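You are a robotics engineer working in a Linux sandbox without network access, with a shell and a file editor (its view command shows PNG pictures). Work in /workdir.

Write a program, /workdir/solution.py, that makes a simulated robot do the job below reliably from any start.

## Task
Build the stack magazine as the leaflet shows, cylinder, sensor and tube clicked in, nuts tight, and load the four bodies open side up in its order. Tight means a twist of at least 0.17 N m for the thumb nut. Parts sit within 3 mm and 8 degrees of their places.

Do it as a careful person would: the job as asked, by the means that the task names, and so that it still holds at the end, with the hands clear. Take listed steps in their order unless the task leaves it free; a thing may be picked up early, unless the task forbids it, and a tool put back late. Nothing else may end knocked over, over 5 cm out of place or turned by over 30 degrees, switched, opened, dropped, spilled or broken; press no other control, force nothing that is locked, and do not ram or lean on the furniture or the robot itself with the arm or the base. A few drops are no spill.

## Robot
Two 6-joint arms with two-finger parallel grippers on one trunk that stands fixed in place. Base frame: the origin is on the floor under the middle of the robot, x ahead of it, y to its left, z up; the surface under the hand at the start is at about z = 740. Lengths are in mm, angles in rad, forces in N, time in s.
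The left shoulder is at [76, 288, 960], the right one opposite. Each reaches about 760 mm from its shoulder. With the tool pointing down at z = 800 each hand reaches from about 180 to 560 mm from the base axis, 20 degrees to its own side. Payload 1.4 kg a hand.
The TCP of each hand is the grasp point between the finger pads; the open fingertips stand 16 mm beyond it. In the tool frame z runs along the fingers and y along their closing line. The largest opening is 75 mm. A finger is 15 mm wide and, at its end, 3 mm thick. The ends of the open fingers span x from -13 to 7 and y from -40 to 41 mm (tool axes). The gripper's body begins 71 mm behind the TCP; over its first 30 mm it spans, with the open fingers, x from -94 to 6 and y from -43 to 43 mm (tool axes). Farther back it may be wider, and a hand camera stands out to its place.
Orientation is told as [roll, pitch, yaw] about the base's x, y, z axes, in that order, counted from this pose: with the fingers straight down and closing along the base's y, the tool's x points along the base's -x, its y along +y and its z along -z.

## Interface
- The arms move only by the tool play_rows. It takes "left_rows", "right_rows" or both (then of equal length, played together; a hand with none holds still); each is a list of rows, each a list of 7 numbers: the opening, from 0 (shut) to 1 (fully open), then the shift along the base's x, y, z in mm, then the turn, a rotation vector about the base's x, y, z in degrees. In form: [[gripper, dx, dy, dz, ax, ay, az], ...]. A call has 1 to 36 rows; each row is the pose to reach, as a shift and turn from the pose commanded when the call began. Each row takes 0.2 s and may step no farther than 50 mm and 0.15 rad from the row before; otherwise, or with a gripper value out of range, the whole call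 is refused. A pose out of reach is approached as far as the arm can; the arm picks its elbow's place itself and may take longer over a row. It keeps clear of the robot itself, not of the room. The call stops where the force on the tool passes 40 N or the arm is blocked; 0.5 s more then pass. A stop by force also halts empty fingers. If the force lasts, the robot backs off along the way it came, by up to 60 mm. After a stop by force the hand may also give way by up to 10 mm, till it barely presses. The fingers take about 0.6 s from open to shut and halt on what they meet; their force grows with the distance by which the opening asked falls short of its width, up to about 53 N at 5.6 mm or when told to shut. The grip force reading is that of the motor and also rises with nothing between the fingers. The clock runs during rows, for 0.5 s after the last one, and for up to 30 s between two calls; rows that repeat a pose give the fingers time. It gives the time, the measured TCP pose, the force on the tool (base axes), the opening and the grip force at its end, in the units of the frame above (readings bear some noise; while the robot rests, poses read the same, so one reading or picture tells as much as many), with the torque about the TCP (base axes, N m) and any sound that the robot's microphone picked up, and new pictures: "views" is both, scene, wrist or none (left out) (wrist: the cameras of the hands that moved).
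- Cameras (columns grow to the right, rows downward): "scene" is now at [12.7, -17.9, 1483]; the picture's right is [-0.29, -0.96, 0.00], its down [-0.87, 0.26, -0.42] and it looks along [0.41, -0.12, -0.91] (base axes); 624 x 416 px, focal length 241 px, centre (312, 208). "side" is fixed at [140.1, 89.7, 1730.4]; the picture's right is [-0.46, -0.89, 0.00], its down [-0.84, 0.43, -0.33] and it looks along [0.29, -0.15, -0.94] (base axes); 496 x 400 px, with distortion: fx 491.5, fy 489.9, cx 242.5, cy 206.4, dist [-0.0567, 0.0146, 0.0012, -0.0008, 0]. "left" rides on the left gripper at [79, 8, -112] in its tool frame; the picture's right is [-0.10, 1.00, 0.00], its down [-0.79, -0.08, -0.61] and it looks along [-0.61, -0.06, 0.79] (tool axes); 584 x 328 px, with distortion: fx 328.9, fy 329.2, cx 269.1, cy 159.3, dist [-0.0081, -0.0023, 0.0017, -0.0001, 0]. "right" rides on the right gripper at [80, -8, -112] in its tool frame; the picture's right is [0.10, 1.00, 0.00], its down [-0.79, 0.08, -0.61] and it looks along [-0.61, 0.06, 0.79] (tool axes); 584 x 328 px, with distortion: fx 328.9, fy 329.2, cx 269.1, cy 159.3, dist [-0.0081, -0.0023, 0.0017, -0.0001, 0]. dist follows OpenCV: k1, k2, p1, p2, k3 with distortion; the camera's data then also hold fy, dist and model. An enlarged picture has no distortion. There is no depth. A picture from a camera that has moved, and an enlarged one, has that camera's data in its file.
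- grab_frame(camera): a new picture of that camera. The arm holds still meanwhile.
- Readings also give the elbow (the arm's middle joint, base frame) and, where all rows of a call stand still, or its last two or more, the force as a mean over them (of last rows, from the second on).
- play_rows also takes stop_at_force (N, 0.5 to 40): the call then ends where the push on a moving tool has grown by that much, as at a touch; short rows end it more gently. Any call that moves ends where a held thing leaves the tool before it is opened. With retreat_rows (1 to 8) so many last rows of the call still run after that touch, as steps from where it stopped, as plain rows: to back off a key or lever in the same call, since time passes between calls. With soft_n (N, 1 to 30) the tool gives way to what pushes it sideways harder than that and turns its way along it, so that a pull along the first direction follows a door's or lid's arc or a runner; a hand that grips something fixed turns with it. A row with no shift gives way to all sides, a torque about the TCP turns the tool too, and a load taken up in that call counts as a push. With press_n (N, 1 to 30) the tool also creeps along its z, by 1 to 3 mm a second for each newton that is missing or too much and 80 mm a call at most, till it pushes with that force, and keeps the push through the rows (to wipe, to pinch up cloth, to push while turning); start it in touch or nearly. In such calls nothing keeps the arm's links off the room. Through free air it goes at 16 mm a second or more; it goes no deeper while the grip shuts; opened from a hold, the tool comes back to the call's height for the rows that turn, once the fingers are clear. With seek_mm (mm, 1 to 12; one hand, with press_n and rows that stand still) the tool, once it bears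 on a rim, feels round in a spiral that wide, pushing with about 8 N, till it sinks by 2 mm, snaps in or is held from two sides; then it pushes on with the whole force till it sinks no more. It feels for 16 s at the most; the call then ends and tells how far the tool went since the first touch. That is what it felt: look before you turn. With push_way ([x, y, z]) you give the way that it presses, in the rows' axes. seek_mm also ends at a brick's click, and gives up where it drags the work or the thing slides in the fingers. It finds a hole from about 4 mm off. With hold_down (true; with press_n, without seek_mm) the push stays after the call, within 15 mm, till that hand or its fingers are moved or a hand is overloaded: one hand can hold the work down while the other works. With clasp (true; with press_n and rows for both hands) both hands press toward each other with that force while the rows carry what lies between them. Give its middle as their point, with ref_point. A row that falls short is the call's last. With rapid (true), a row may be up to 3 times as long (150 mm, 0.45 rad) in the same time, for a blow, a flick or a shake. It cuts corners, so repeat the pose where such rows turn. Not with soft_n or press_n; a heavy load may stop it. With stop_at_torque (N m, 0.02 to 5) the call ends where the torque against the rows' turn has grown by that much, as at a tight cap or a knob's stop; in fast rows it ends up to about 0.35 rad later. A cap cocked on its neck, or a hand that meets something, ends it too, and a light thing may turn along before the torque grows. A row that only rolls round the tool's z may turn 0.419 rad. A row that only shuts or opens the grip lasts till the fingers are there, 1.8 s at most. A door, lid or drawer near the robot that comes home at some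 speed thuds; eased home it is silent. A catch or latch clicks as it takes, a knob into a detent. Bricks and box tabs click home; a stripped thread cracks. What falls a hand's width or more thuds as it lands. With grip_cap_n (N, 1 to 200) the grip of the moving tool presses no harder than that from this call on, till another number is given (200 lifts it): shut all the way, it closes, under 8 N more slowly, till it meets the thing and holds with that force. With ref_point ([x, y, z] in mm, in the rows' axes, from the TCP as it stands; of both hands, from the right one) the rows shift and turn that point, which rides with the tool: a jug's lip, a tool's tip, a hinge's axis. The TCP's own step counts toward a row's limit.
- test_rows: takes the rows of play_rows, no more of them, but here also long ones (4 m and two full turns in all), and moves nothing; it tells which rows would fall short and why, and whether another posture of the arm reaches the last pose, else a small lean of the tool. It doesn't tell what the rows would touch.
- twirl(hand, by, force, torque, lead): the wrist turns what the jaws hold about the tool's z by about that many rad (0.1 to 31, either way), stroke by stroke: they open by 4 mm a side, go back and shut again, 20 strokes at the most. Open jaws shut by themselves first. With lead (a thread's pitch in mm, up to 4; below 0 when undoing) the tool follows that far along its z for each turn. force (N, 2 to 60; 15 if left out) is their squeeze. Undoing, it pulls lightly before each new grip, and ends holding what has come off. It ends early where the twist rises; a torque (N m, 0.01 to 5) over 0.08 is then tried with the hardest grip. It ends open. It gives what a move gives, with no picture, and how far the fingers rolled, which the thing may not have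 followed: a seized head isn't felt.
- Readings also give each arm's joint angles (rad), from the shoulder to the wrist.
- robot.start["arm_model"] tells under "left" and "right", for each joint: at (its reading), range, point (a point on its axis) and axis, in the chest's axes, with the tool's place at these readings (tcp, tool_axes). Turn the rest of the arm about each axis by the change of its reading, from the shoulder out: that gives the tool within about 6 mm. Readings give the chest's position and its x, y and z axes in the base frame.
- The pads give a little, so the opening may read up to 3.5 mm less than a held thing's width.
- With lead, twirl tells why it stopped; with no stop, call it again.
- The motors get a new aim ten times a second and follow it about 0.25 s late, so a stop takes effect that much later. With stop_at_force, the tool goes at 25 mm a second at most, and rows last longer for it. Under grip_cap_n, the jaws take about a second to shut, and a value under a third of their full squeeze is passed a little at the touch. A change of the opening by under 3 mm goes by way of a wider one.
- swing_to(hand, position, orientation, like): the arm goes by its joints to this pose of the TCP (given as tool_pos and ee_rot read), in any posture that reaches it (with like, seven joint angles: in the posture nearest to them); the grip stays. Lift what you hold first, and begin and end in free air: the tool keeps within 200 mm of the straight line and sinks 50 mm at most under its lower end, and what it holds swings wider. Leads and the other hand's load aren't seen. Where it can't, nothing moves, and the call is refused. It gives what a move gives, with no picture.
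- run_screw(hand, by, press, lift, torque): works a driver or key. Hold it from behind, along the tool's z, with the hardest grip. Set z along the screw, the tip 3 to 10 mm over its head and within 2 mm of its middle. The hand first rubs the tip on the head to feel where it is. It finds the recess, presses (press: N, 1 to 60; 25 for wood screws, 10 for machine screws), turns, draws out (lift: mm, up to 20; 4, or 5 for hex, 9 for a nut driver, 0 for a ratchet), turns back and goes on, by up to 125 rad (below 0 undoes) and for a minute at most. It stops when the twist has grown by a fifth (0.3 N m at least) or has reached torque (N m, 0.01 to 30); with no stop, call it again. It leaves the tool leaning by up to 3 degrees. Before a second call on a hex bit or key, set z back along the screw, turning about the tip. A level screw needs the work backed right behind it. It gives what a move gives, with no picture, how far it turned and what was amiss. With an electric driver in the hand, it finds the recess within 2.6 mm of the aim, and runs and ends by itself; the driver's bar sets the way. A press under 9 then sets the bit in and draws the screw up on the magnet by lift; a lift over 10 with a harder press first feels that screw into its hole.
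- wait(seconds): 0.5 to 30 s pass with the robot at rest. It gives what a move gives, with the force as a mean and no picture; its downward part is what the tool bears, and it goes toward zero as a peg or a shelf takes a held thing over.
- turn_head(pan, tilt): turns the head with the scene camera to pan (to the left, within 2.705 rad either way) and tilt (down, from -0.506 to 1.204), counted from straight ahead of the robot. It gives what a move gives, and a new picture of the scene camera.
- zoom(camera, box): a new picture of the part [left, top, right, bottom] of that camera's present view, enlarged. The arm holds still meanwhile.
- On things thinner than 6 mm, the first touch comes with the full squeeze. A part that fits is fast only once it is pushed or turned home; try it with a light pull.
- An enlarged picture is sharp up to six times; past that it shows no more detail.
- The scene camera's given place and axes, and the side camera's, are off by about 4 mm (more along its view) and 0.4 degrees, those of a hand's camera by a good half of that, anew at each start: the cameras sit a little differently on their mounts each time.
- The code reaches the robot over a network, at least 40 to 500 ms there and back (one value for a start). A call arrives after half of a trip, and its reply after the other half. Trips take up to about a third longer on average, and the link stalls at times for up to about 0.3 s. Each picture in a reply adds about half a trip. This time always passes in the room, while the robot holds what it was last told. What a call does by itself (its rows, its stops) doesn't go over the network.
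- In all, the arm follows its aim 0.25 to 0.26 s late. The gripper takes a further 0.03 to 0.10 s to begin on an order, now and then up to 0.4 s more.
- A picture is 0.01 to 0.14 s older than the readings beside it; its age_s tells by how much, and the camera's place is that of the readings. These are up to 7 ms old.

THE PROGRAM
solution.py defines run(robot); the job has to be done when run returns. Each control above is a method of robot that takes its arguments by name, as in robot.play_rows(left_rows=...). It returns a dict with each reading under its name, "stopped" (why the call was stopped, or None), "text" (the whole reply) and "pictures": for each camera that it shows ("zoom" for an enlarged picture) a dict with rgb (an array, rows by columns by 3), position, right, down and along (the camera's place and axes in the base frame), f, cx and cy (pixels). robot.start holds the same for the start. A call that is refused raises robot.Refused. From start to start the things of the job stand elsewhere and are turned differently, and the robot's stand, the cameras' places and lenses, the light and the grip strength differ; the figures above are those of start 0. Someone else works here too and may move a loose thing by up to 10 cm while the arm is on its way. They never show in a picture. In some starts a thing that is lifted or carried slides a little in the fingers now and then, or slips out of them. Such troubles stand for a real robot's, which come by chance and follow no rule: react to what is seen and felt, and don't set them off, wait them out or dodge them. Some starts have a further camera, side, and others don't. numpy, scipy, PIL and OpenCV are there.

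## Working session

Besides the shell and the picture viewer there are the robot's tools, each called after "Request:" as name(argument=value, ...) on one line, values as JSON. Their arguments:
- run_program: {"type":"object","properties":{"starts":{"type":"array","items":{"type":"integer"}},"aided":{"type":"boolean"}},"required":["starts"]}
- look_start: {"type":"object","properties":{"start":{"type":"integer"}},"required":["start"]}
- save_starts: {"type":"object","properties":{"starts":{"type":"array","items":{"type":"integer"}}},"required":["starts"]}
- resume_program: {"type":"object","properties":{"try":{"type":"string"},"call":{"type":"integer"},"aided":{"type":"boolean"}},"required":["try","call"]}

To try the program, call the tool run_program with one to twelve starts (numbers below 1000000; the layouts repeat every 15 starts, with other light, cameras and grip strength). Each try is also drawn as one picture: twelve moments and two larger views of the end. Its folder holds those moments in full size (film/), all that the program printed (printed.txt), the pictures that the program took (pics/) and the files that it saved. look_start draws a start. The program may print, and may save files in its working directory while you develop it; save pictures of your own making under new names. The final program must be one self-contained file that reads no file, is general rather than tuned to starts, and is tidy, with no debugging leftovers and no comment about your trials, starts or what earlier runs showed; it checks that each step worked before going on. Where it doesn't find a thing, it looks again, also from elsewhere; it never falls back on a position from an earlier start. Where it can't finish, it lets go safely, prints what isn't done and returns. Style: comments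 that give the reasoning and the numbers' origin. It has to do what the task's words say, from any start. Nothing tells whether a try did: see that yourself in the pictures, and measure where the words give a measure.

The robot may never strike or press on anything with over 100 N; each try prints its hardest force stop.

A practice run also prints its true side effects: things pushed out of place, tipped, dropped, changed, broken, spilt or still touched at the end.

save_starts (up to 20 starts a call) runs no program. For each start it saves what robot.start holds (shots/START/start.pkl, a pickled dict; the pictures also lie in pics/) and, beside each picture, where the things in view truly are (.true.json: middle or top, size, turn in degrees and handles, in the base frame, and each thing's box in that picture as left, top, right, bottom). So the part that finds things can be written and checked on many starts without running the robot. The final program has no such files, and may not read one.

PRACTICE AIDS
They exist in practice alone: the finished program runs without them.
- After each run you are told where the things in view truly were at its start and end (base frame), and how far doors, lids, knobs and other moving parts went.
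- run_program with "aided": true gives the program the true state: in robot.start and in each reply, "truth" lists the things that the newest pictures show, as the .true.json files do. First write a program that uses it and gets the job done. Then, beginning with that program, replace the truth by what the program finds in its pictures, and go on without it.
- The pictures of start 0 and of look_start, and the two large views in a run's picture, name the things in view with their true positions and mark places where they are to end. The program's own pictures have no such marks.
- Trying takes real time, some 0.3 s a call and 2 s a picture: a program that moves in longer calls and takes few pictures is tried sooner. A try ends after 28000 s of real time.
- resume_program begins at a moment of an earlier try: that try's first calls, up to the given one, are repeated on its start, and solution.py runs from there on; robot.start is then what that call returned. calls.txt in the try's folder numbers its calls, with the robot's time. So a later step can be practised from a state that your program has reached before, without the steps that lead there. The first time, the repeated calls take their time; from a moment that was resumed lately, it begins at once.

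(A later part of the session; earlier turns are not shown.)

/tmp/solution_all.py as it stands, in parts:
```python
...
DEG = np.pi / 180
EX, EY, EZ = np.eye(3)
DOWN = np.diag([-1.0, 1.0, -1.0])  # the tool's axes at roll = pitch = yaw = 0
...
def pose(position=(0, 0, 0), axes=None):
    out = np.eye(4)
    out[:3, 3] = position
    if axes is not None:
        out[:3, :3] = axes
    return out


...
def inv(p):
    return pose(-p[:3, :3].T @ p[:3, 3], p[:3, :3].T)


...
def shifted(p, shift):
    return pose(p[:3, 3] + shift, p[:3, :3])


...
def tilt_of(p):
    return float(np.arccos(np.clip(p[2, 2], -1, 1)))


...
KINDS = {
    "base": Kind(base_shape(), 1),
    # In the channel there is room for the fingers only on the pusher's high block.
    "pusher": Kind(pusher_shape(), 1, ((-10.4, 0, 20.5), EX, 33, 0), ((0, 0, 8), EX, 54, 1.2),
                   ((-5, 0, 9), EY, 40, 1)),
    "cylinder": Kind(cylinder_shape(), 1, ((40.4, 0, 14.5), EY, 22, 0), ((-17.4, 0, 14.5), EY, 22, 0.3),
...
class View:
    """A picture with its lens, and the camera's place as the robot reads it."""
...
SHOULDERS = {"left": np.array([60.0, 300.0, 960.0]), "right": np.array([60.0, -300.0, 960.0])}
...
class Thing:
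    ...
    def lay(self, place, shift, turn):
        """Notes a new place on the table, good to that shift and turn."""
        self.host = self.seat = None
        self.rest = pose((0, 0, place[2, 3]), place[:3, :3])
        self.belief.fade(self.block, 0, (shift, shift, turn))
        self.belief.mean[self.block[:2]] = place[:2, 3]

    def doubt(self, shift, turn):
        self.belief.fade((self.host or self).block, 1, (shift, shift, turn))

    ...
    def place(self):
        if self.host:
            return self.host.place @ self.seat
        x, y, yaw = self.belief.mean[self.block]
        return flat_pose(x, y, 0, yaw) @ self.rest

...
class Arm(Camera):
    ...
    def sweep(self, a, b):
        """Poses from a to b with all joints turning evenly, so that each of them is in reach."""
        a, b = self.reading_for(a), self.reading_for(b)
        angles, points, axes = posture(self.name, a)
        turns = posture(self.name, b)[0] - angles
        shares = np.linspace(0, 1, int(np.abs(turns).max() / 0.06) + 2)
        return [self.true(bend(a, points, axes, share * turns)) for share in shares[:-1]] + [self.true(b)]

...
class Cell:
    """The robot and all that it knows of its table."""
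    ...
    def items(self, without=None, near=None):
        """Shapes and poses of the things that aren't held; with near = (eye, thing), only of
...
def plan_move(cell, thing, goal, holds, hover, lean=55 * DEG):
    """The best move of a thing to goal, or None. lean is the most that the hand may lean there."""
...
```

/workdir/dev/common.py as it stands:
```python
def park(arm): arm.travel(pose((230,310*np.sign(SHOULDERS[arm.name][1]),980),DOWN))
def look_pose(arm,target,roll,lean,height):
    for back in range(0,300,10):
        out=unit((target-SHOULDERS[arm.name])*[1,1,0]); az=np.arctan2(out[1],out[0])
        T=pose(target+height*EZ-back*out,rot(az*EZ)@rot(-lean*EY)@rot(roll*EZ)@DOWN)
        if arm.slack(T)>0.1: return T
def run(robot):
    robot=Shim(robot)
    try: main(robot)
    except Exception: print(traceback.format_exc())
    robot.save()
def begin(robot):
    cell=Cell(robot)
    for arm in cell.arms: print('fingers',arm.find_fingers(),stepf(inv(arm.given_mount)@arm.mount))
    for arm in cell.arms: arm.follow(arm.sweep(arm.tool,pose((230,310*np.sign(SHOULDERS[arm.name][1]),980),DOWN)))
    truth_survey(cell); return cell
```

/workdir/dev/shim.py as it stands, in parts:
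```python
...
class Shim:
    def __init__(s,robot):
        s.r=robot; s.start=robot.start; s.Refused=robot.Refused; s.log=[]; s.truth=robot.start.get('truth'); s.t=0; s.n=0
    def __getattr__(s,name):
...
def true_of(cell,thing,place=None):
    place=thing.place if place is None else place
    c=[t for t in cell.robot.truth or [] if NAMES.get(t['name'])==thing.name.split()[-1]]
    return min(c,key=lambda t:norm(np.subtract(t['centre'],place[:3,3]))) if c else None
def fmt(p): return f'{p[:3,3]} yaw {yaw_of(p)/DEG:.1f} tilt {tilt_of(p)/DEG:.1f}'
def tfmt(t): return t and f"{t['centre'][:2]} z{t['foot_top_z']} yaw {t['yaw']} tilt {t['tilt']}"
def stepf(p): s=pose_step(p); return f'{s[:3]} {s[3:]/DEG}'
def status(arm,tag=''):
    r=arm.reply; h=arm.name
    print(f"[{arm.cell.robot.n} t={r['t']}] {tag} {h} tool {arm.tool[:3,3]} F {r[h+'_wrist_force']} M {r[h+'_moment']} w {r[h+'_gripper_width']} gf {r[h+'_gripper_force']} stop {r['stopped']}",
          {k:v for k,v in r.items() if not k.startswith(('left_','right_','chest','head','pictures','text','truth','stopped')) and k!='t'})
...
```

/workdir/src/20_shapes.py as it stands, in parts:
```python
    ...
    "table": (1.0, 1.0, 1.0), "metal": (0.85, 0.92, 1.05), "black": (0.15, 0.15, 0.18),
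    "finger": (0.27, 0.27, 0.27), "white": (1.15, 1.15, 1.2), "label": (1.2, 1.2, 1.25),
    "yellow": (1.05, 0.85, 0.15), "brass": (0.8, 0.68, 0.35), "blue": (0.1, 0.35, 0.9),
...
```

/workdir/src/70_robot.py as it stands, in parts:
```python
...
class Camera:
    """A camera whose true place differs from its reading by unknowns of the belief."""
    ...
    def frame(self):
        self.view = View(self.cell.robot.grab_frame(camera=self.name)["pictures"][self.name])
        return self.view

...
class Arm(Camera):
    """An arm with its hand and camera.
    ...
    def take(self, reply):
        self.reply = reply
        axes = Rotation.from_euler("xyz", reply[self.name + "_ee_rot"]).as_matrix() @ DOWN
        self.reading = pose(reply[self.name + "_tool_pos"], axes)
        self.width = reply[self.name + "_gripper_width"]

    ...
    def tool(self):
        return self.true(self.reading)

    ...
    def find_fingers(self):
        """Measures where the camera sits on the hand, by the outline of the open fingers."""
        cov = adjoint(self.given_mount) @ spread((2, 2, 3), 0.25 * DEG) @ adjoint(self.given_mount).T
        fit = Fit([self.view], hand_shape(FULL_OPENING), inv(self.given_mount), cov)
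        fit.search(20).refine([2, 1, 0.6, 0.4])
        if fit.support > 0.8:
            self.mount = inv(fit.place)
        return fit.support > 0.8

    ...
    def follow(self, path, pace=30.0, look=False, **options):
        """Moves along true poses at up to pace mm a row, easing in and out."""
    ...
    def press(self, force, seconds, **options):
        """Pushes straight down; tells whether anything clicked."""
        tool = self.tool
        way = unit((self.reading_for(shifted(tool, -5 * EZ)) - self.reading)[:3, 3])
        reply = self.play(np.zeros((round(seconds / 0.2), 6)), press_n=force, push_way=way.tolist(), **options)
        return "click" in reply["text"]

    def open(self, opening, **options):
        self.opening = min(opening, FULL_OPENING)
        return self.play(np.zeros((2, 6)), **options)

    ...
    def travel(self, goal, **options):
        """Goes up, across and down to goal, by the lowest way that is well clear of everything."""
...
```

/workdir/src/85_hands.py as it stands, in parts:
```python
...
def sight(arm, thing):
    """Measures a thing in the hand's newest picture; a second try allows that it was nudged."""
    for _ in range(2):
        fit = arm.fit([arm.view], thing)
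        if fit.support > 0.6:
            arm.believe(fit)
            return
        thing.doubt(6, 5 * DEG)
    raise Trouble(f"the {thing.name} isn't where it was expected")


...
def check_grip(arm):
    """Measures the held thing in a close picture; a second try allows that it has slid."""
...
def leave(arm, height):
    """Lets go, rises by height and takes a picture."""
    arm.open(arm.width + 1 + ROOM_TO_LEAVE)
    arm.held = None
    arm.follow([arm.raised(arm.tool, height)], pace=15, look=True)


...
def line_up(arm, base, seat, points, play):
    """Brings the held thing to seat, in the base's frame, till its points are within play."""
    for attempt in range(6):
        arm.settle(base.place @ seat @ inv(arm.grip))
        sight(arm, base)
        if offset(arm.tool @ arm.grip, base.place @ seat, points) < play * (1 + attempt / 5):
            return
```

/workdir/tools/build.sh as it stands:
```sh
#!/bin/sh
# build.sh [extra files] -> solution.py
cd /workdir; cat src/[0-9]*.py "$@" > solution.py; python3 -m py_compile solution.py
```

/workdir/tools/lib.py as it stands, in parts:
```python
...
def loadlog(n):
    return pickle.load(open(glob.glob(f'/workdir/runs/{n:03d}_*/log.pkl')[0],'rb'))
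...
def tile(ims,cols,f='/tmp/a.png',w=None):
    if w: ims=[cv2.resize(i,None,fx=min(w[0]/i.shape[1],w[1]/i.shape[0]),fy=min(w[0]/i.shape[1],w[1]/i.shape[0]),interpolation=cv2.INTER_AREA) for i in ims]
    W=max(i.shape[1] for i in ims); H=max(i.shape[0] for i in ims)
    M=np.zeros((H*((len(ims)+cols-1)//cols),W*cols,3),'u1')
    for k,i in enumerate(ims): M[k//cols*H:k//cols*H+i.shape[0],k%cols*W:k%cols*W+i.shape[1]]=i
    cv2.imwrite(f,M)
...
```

View /tmp/a.png

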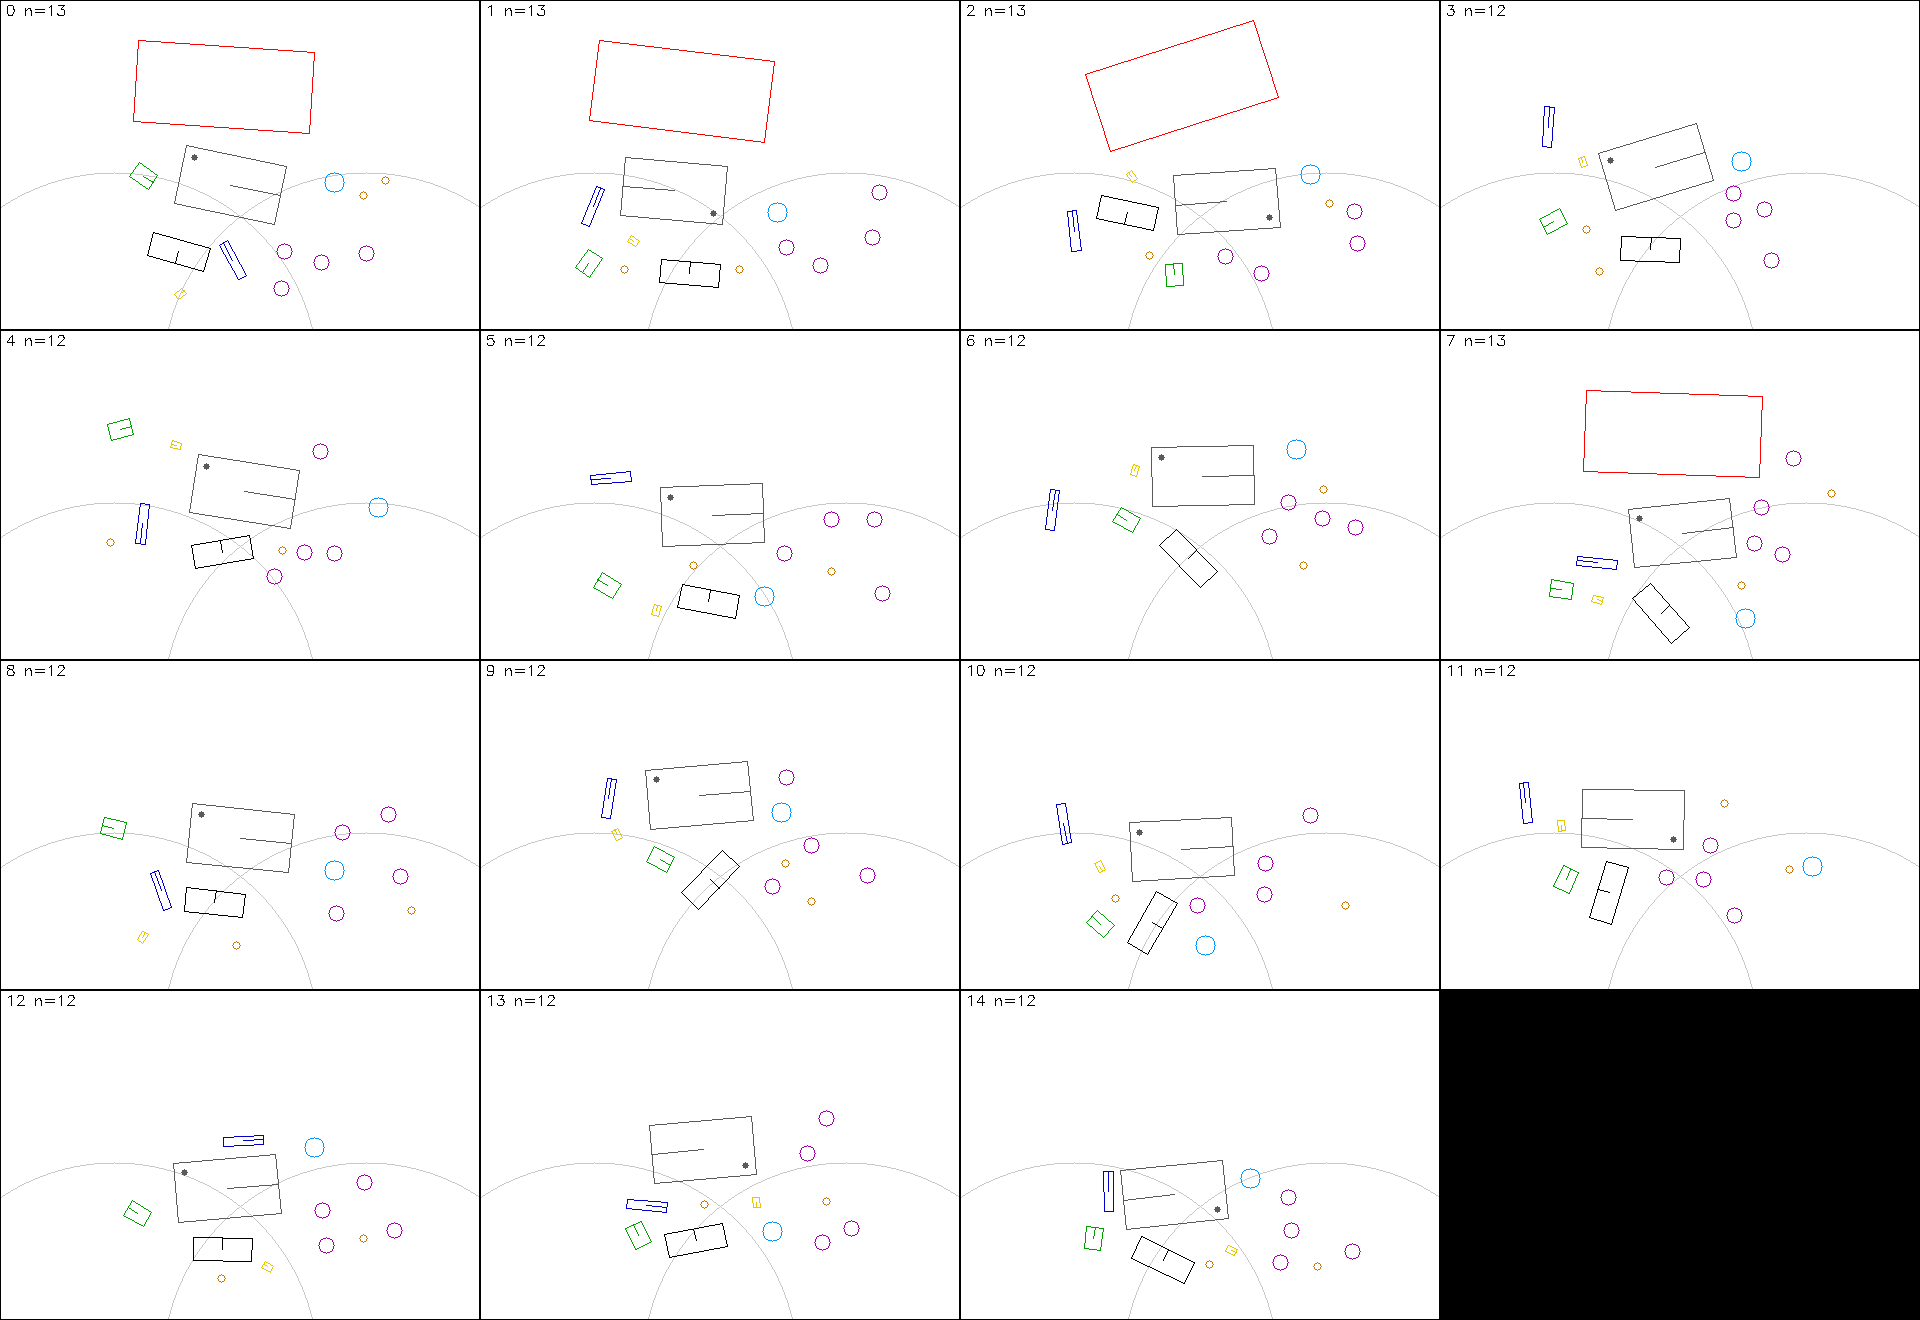

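```bash
cd /workdir && python3 - <<'E'
import re
p='src/70_robot.py'; s=open(p).read()
s=s.replace('''return "click" in reply["text"]''','''return "snap" in reply.get("heard", "")''')
s=s.replace("if fit.support > 0.8:","if fit.support > 0.65:").replace("return fit.support > 0.8","return fit.support > 0.65")
open(p,'w').write(s)
p='src/85_hands.py'; s=open(p).read()
s=s.replace("fit.support > 0.6","fit.support > 0.4")
open(p,'w').write(s)
E
cat >> dev/shim.py <<'E'
import io,base64,zlib
RESUME=None
class _P(pickle.Pickler):
    def persistent_id(s,o):
        if isinstance(o,Shim): return ('robot',)
        if isinstance(o,View): return ('view',)
        if isinstance(o,dict) and 'pictures' in o: return ('reply',)
        if isinstance(o,type) and globals().get(o.__name__) is o: return ('cls',o.__name__)
        if isinstance(o,(Kind,Shape)):
            for n,k in KINDS.items():
                if o is k: return ('kind',n)
                if o is k.shape: return ('shape',n)
def _loads(b,robot):
    class U(pickle.Unpickler):
        def persistent_load(s,p):
            return {'robot':lambda:robot,'view':lambda:None,'reply':lambda:None,'cls':lambda:globals()[p[1]],'kind':lambda:KINDS[p[1]],'shape':lambda:KINDS[p[1]].shape}[p[0]]()
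    return U(io.BytesIO(b)).load()
def checkpoint(cell,tag,obj=None):
    f=io.BytesIO(); _P(f).dump((cell,obj)); cell.robot.marks[tag]=(cell.robot.n,f.getvalue()); print(f'## checkpoint {tag} call {cell.robot.n} t={cell.robot.t}')
def restore(robot):
    n,b=RESUME; cell,obj=_loads(zlib.decompress(base64.b64decode(b)),robot)
    for a in cell.arms: a.take(robot.start)
    for c in cell.arms+[cell.head]: c.frame()
    return cell,obj
E
sed -i 's/s.t=0; s.n=0/s.t=0; s.n=RESUME[0] if RESUME else 0; s.marks={}/; s/pickle.dump((s.start,s.log,extra),open(.log.pkl.,.wb.))/pickle.dump((s.start,s.log,s.marks),open("log.pkl","wb"))/' dev/shim.py
cat > tools/resume.py <<'E'
import sys,glob,pickle,zlib,base64
n,tag=int(sys.argv[1]),sys.argv[2]
d=glob.glob(f'/workdir/runs/{n:03d}_*')[0]
m=pickle.load(open(d+'/log.pkl','rb'))[2]
if tag not in m: print({k:v[0] for k,v in m.items()}); sys.exit(1)
c,b=m[tag]; open('/workdir/dev/state.py','w').write(f'RESUME=({c},{base64.b64encode(zlib.compress(b))!r})\n'); print(d,'call',c)
E
cat > dev/ins.py <<'E'
_fit=Camera.fit
def fit(self,views,thing,*a,**k):
    t0=time.process_time(); f=_fit(self,views,thing,*a,**k)
    print(f'    [{self.cell.robot.n}] fit {self.name} {thing.name} sup {f.support:.2f} len {f.length:.0f} innov {stepf(inv(f.guess)@f.place)}')
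    return f
Camera.fit=fit
_lah=Arm.look_at_held
def lah(self,views,doubt=1.0):
    f=_lah(self,views,doubt); print(f'    [{self.cell.robot.n}] held {self.held.name} doubt {doubt} sup {f.support:.2f} len {f.length:.0f} change {stepf(self.mount@f.place@inv(self.grip))} sd {np.sqrt(np.diag(f.cov))[:3]}'); return f
Arm.look_at_held=lah
def named(cell,n): return [t for t in cell.things if t.name==n and not t.host][0]
def calibrate(cell):
    base=cell.things[0]
    for arm in cell.arms:
        for roll,lean,h in ((0,.3,150),(1.2,.2,130),(-1.2,.2,130)):
            arm.travel(look_pose(arm,base.place[:3,3],roll,lean,h),look=True); sight(arm,base)
        park(arm)
def bring(cell,thing,seat,depth,points,lean=20,play=0.5):
    base=cell.things[0]
    mv=plan_move(cell,thing,base.place@seat,[h for h in thing.kind.holds if h[3]<1],depth+15,lean*DEG)
    print('=====',thing.name,mv and (mv.arm.name,mv.width,mv.cost,tilt_of(mv.hold@pose(axes=DOWN))/DEG,stepf(mv.hold)))
    arm=mv.arm; seat=inv(base.place)@mv.goal
    for a in cell.arms:
        if a is not arm and abs(a.tool[1,3])<300 or a is not arm and a.tool[0,3]>260: park(a)
    take(arm,thing,mv.hold,mv.width); status(arm,'took')
    arm.travel(shifted(base.place@seat,(depth+12)*EZ)@inv(arm.grip),look=True); check_grip(arm); sight(arm,base)
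    line_up(arm,base,shifted(seat,(depth+2.5)*EZ),points,play)
    return arm,seat
def now(cell,arm,seat): return stepf(pose(axes=seat[:3,:3])@inv(cell.things[0].place@seat)@arm.tool@arm.grip@pose(axes=seat[:3,:3].T))
def insert(cell,name,seat,depth,points,force,lean=20,play=0.5):
    thing=named(cell,name); arm,seat=bring(cell,thing,seat,depth,points,lean,play)
    print('lined',now(cell,arm,seat)); checkpoint(cell,name+' lined',(arm,thing,seat))
    z=arm.tool
    arm.follow([shifted(z,-6*EZ)],pace=1.5); print('down',now(cell,arm,seat)); status(arm)
    if name.endswith('body'): 
        arm.follow([shifted(z,-(depth+2.5)*EZ)],pace=3); print('down',now(cell,arm,seat)); status(arm)
    else:
        c=arm.press(6,2.4); print('press6',c,now(cell,arm,seat)); status(arm)
        if (inv(cell.things[0].place@seat)@arm.tool@arm.grip)[2,3]>depth-2:
            c=arm.press(10,1,seek_mm=3); print('seek',now(cell,arm,seat)); status(arm); print(arm.reply['text'][:600])
        for f in force:
            if not c: c=arm.press(f,1.6); print('press',f,c,now(cell,arm,seat)); status(arm)
    return arm,thing,seat
def done(cell,arm,thing,seat):
    base=cell.things[0]; thing.host,thing.seat=base,seat; base.doubt(1,.5*DEG)
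    leave(arm,45); sight(arm,base); f=arm.fit([arm.view],thing)
    print('TRUE',tfmt(true_of(cell,thing)),'believed',fmt(thing.place),'base',tfmt(true_of(cell,base)))
    checkpoint(cell,thing.name+' done')
E
cat > dev/e4.py <<'E'
def main(robot):
    cell=begin(robot); calibrate(cell); checkpoint(cell,'cal')
    done(cell,*insert(cell,'pusher',pose((3.5,0,12.5)),25,[(27,0,0),(-27,0,0)],[],30,0.8))
    done(cell,*insert(cell,'cylinder',pose((64.4,0,18.45)),6.5,[(47,0,0),(-42,0,0)],[10,15,22],30))
    done(cell,*insert(cell,'sensor',pose((-98.1,46,8.2)),7.5,[(12,0,0),(-12,0,0)],[10,15,22],30))
    done(cell,*insert(cell,'bridge',pose((-45,0,38)),25,[(0,58,0),(0,-58,0)],[10],40))
    for a in cell.arms: park(a)
    checkpoint(cell,'parked')
E
tools/build.sh dev/shim.py dev/common.py dev/ins.py dev/e4.py
```

```text
(no output)
```

Request:
run_program(starts=[2], aided=true)

```text
start 2: the program ran to its end; ended at 54 s after 14 calls; force stops 0; side effects: none; picture: runs/013_start2/film.png
truly, at the start (base frame, mm): magazine base middle [476.0, -64.0, 771.0], turned 94.0 degrees; pusher block middle [301.0, 61.0, 751.0], turned 3.0 degrees; tube bridge middle [449.0, 173.0, 747.0], turned 168.0 degrees; wide-bore cylinder body middle [451.0, -368.0, 752.0], turned -108.0 degrees; wide-bore cylinder body middle [377.0, -374.0, 752.0], turned -164.0 degrees; wide-bore cylinder body middle [305.0, -147.0, 752.0], turned 4.0 degrees; wide-bore cylinder body middle [344.0, -60.0, 752.0], turned 126.0 degrees; feed cylinder middle [405.0, 299.0, 756.0], turned 6.0 degrees; light sensor middle [535.0, 162.0, 761.0], turned 40.0 degrees; thumb nut middle [347.0, 121.0, 746.0], turned 13.0 degrees; thumb nut middle [471.0, -308.0, 746.0], turned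 -86.0 degrees; stack tube middle [540.0, -262.0, 782.0], turned 141.0 degrees; magazine leaflet middle [751.0, 43.0, 873.0], turned -72.0 degrees
truly, at the end (base frame, mm): magazine base middle [476.0, -64.0, 771.0], turned 94.0 degrees; pusher block middle [301.0, 61.0, 751.0], turned 3.0 degrees; tube bridge middle [449.0, 173.0, 747.0], turned 168.0 degrees; wide-bore cylinder body middle [451.0, -368.0, 752.0], turned -108.0 degrees; wide-bore cylinder body middle [377.0, -374.0, 752.0], turned -164.0 degrees; wide-bore cylinder body middle [305.0, -147.0, 752.0], turned 4.0 degrees; wide-bore cylinder body middle [344.0, -60.0, 752.0], turned 126.0 degrees; feed cylinder middle [405.0, 299.0, 756.0], turned 6.0 degrees; light sensor middle [535.0, 162.0, 761.0], turned 40.0 degrees; thumb nut middle [347.0, 121.0, 746.0], turned 13.0 degrees; thumb nut middle [471.0, -308.0, 746.0], turned -86.0 degrees; stack tube middle [540.0, -262.0, 782.0], turned 141.0 degrees
fingers True [-0.    1.53  1.24] [-0.05 -0.04 -0.1 ]
fingers True [-1.88 -3.66  0.16] [ 0.09 -0.06  0.01]
['base', 'pusher', 'bridge', 'purple body', 'yellow body', 'teal body', 'purple body', 'cylinder', 'sensor', 'nut', 'nut', 'tube']
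    [5] fit left base sup 0.83 len 490 innov [ 5.77  2.35 -1.63] [ 1.41 -1.24 -0.87]
    [6] fit left base sup 0.97 len 829 innov [ 1.38 -2.24 -0.26] [-0.11  0.02  0.18]
    [7] fit left base sup 0.93 len 425 innov [-3.42  0.02  1.63] [0.01 0.2  0.07]
    [9] fit right base sup 0.97 len 566 innov [16.35 -0.71  3.13] [-0.73 -4.04 -1.53]
    [10] fit right base sup 1.00 len 508 innov [-0.28  0.96  0.17] [-0.07 -0.09  0.13]
    [11] fit right base sup 0.73 len 583 innov [-2.26 -1.26 -0.34] [-0.03 -0.14 -0.17]
## checkpoint cal call 12 t=45.7
===== pusher ('left', np.int64(33), np.float64(1.9786098201510094), 30.00000000000003, '[-10.4    5.87  31.66] [110.4  110.4  -29.58]')
    [13] fit left pusher sup 0.81 len 145 innov [ 5.38 -6.3  -2.62] [-0.17 -0.04 -0.21]
    [14] fit left pusher sup 0.39 len 61 innov [-0.15  0.21 -0.36] [ 0.06  0.13 -0.04]
    [14] fit left pusher sup 0.21 len 31 innov [  7.15 -15.45   0.2 ] [-0.02 -0.03 -0.05]
Traceback (most recent call last):
  File "solution.py", line 1354, in run
    try: main(robot)
         ~~~~^^^^^^^
  File "solution.py", line 1412, in main
    done(cell,*insert(cell,'pusher',pose((3.5,0,12.5)),25,[(27,0,0),(-27,0,0)],[],30,0.8))
               ~~~~~~^^^^^^^^^^^^^^^^^^^^^^^^^^^^^^^^^^^^^^^^^^^^^^^^^^^^^^^^^^^^^^^^^^^^
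  File "solution.py", line 1392, in insert
    thing=named(cell,name); arm,seat=bring(cell,thing,seat,depth,points,lean,play)
                                     ~~~~~^^^^^^^^^^^^^^^^^^^^^^^^^^^^^^^^^^^^^^^^
  File "solution.py", line 1386, in bring
    take(arm,thing,mv.hold,mv.width); status(arm,'took')
    ~~~~^^^^^^^^^^^^^^^^^^^^^^^^^^^^
  File "solution.py", line 1220, in take
    sight(arm, thing)
    ~~~~~^^^^^^^^^^^^
  File "solution.py", line 1208, in sight
    raise Trouble(f"the {thing.name} isn't where it was expected")
<run_path>.Trouble: the pusher isn't where it was expected
```

```bash
cd /workdir && export OMP_NUM_THREADS=1 && python3 - <<'E'
exec(open('tools/lib.py').read())
st,log,m=loadlog(13)
ims=[]
for k in (12,13):
    v=View(log[k][2]['pictures']['left']); ims.append(cv2.resize(v.rgb.astype('u1')[...,::-1],None,fx=1.6,fy=1.6,interpolation=cv2.INTER_CUBIC))
tile(ims,2)
E
```

```text
(no output)
```

View /tmp/a.png

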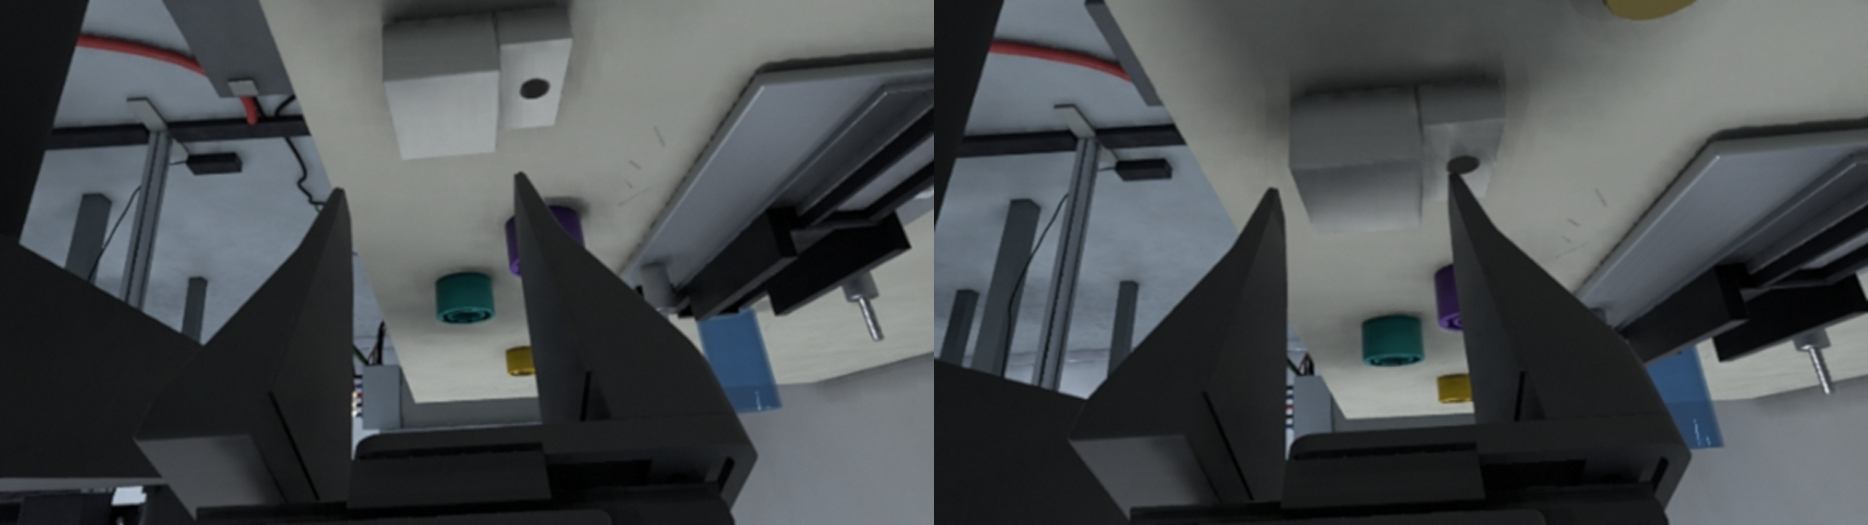

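```bash
cd /workdir && export OMP_NUM_THREADS=1 && sed -i 's/"white": (1.15, 1.15, 1.2)/"white": (1.0, 1.0, 1.1)/' src/20_shapes.py && cat > dev/e4.py <<'E'
def main(robot):
    cell,_=restore(robot)
    done(cell,*insert(cell,'pusher',pose((3.5,0,12.5)),25,[(27,0,0),(-27,0,0)],[],30,0.8))
    done(cell,*insert(cell,'cylinder',pose((64.4,0,18.45)),6.5,[(47,0,0),(-42,0,0)],[10,15,22],30))
    done(cell,*insert(cell,'sensor',pose((-98.1,46,8.2)),7.5,[(12,0,0),(-12,0,0)],[10,15,22],30))
    done(cell,*insert(cell,'bridge',pose((-45,0,38)),25,[(0,58,0),(0,-58,0)],[10],40))
    for a in cell.arms: park(a)
    checkpoint(cell,'parked')
E
python3 tools/resume.py 13 cal && tools/build.sh dev/shim.py dev/state.py dev/common.py dev/ins.py dev/e4.py; tail -5 runs/013_start2/calls.txt
```

```text
/workdir/runs/013_start2 call 12
10 35.2 s play_rows
11 41.8 s play_rows
12 45.7 s play_rows
13 51.4 s play_rows
14 53.7 s play_rows
```

Request:
resume_program(try="runs/013_start2", call=12, aided=true)

```text
start 2: the program ran to its end; ended at 77 s after 14 calls; force stops 0; side effects: none; picture: runs/014_start2/film.png
truly, at the start (base frame, mm): magazine base middle [476.0, -64.0, 771.0], turned 94.0 degrees; pusher block middle [301.0, 61.0, 751.0], turned 3.0 degrees; tube bridge middle [449.0, 173.0, 747.0], turned 168.0 degrees; wide-bore cylinder body middle [451.0, -368.0, 752.0], turned -108.0 degrees; wide-bore cylinder body middle [377.0, -374.0, 752.0], turned -164.0 degrees; wide-bore cylinder body middle [305.0, -147.0, 752.0], turned 4.0 degrees; wide-bore cylinder body middle [344.0, -60.0, 752.0], turned 126.0 degrees; feed cylinder middle [405.0, 299.0, 756.0], turned 6.0 degrees; light sensor middle [535.0, 162.0, 761.0], turned 40.0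 degrees; thumb nut middle [347.0, 121.0, 746.0], turned 13.0 degrees; thumb nut middle [471.0, -308.0, 746.0], turned -86.0 degrees; stack tube middle [540.0, -262.0, 782.0], turned 141.0 degrees; magazine leaflet middle [751.0, 43.0, 873.0], turned -72.0 degrees
truly, at the end (base frame, mm): magazine base middle [476.0, -64.0, 771.0], turned 94.0 degrees; pusher block middle [475.0, -63.0, 763.0], turned 94.0 degrees; tube bridge middle [449.0, 173.0, 747.0], turned 168.0 degrees; wide-bore cylinder body middle [451.0, -368.0, 752.0], turned -108.0 degrees; wide-bore cylinder body middle [377.0, -374.0, 752.0], turned -164.0 degrees; wide-bore cylinder body middle [305.0, -147.0, 752.0], turned 4.0 degrees; wide-bore cylinder body middle [344.0, -60.0, 752.0], turned 126.0 degrees; feed cylinder middle [405.0, 299.0, 756.0], turned 6.0 degrees; light sensor middle [535.0, 162.0, 761.0], turned 40.0 degrees; thumb nut middle [347.0, 121.0, 746.0], turned 13.0 degrees; thumb nut middle [471.0, -308.0, 746.0], turned -86.0 degrees; stack tube middle [540.0, -262.0, 782.0], turned 141.0 degrees; magazine leaflet middle [751.0, 43.0, 873.0], turned -72.0 degrees
===== pusher ('left', np.int64(33), np.float64(1.9786098201510094), 30.00000000000003, '[-10.4    5.87  31.66] [110.4  110.4  -29.58]')
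    [16] fit left pusher sup 0.97 len 35 innov [ 4.63 -5.98 -2.06] [-0.12 -0.09 -0.06]
    [17] fit left pusher sup 0.82 len 26 innov [ 0.17 -0.02 -0.62] [ 0.1   0.18 -0.07]
[18 t=55.8] took left tool [291.42  64.12 771.63] F [-1.2, 0.3, -0.7] M [0.01, -0.01, 0.0] w 31.7 gf 52.9 stop None {"left joints allow a turn about the tool's z of": [1.222, -2.967]}
    [21] held pusher doubt 1 sup 1.00 len 35 change [-0.1   0.04 -0.4 ] [ 0.    0.04 -0.04] sd [0.15 0.53 0.3 ]
    [21] fit left base sup 0.96 len 595 innov [-0.61 -0.47  1.2 ] [-0.23 -0.04  0.21]
    [22] fit left base sup 0.82 len 679 innov [ 0.61 -0.7   0.95] [ 0.1  -0.04  0.21]
lined [-0.48  0.14 27.06] [ 0.04 -0.18  0.07]
## checkpoint pusher lined call 22 t=67.8
down [-1.61  0.93 21.33] [-0.05 -0.1   0.04]
[23 t=69.5]  left tool [470.05 -74.21 805.59] F [4.4, -4.4, -0.1] M [0.02, 0.04, -0.07] w 31.7 gf 52.7 stop None {"left joints allow a turn about the tool's z of": [2.967, -1.222]}
press6 False [-0.95  0.37 -2.61] [ 0.   -0.25  0.03]
[24 t=72.6]  left tool [470.6  -73.61 781.63] F [-3.0, 2.6, 7.0] M [-0.04, 0.19, 0.0] w 31.7 gf 52.8 stop None {"left joints allow a turn about the tool's z of": [2.967, -1.222]}
    [26] fit left base sup 0.96 len 691 innov [-0.11 -0.99  1.27] [-0.11  0.07  0.11]
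    [26] fit left pusher sup 0.25 len 12 innov [-0.01  0.05 -0.07] [ 0. -0.  0.]
TRUE [475.0, -63.0] z[752.0, 774.0] yaw 94.0 tilt 0 believed [476.28 -61.84 752.5 ] yaw 93.2 tilt 0.0 base [476.0, -64.0] z[740.0, 803.0] yaw 94.0 tilt 0
## checkpoint pusher done call 26 t=77.0
===== cylinder None
Traceback (most recent call last):
  File "solution.py", line 1355, in run
    try: main(robot)
         ~~~~^^^^^^^
  File "solution.py", line 1414, in main
    done(cell,*insert(cell,'cylinder',pose((64.4,0,18.45)),6.5,[(47,0,0),(-42,0,0)],[10,15,22],30))
               ~~~~~~^^^^^^^^^^^^^^^^^^^^^^^^^^^^^^^^^^^^^^^^^^^^^^^^^^^^^^^^^^^^^^^^^^^^^^^^^^^^^
  File "solution.py", line 1393, in insert
    thing=named(cell,name); arm,seat=bring(cell,thing,seat,depth,points,lean,play)
                                     ~~~~~^^^^^^^^^^^^^^^^^^^^^^^^^^^^^^^^^^^^^^^^
  File "solution.py", line 1384, in bring
    arm=mv.arm; seat=inv(base.place)@mv.goal
        ^^^^^^
AttributeError: 'NoneType' object has no attribute 'arm'
```

```bash
cd /workdir && cat > dev/e5.py <<'E'
def main(robot):
    cell=Cell(robot)
    for arm in cell.arms: arm.follow(arm.sweep(arm.tool,pose((230,310*np.sign(SHOULDERS[arm.name][1]),980),DOWN)))
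    robot.turn_head(pan=0.0,tilt=0.9)
    for j in range(2):
        for i in range(3):
            robot.zoom(camera='scene',box=[78+156*i,104+104*j,78+156*(i+1),104+104*(j+1)])
    for arm in cell.arms: arm.frame()
E
tools/build.sh dev/shim.py dev/common.py dev/e5.py
```

```text
(no output)
```

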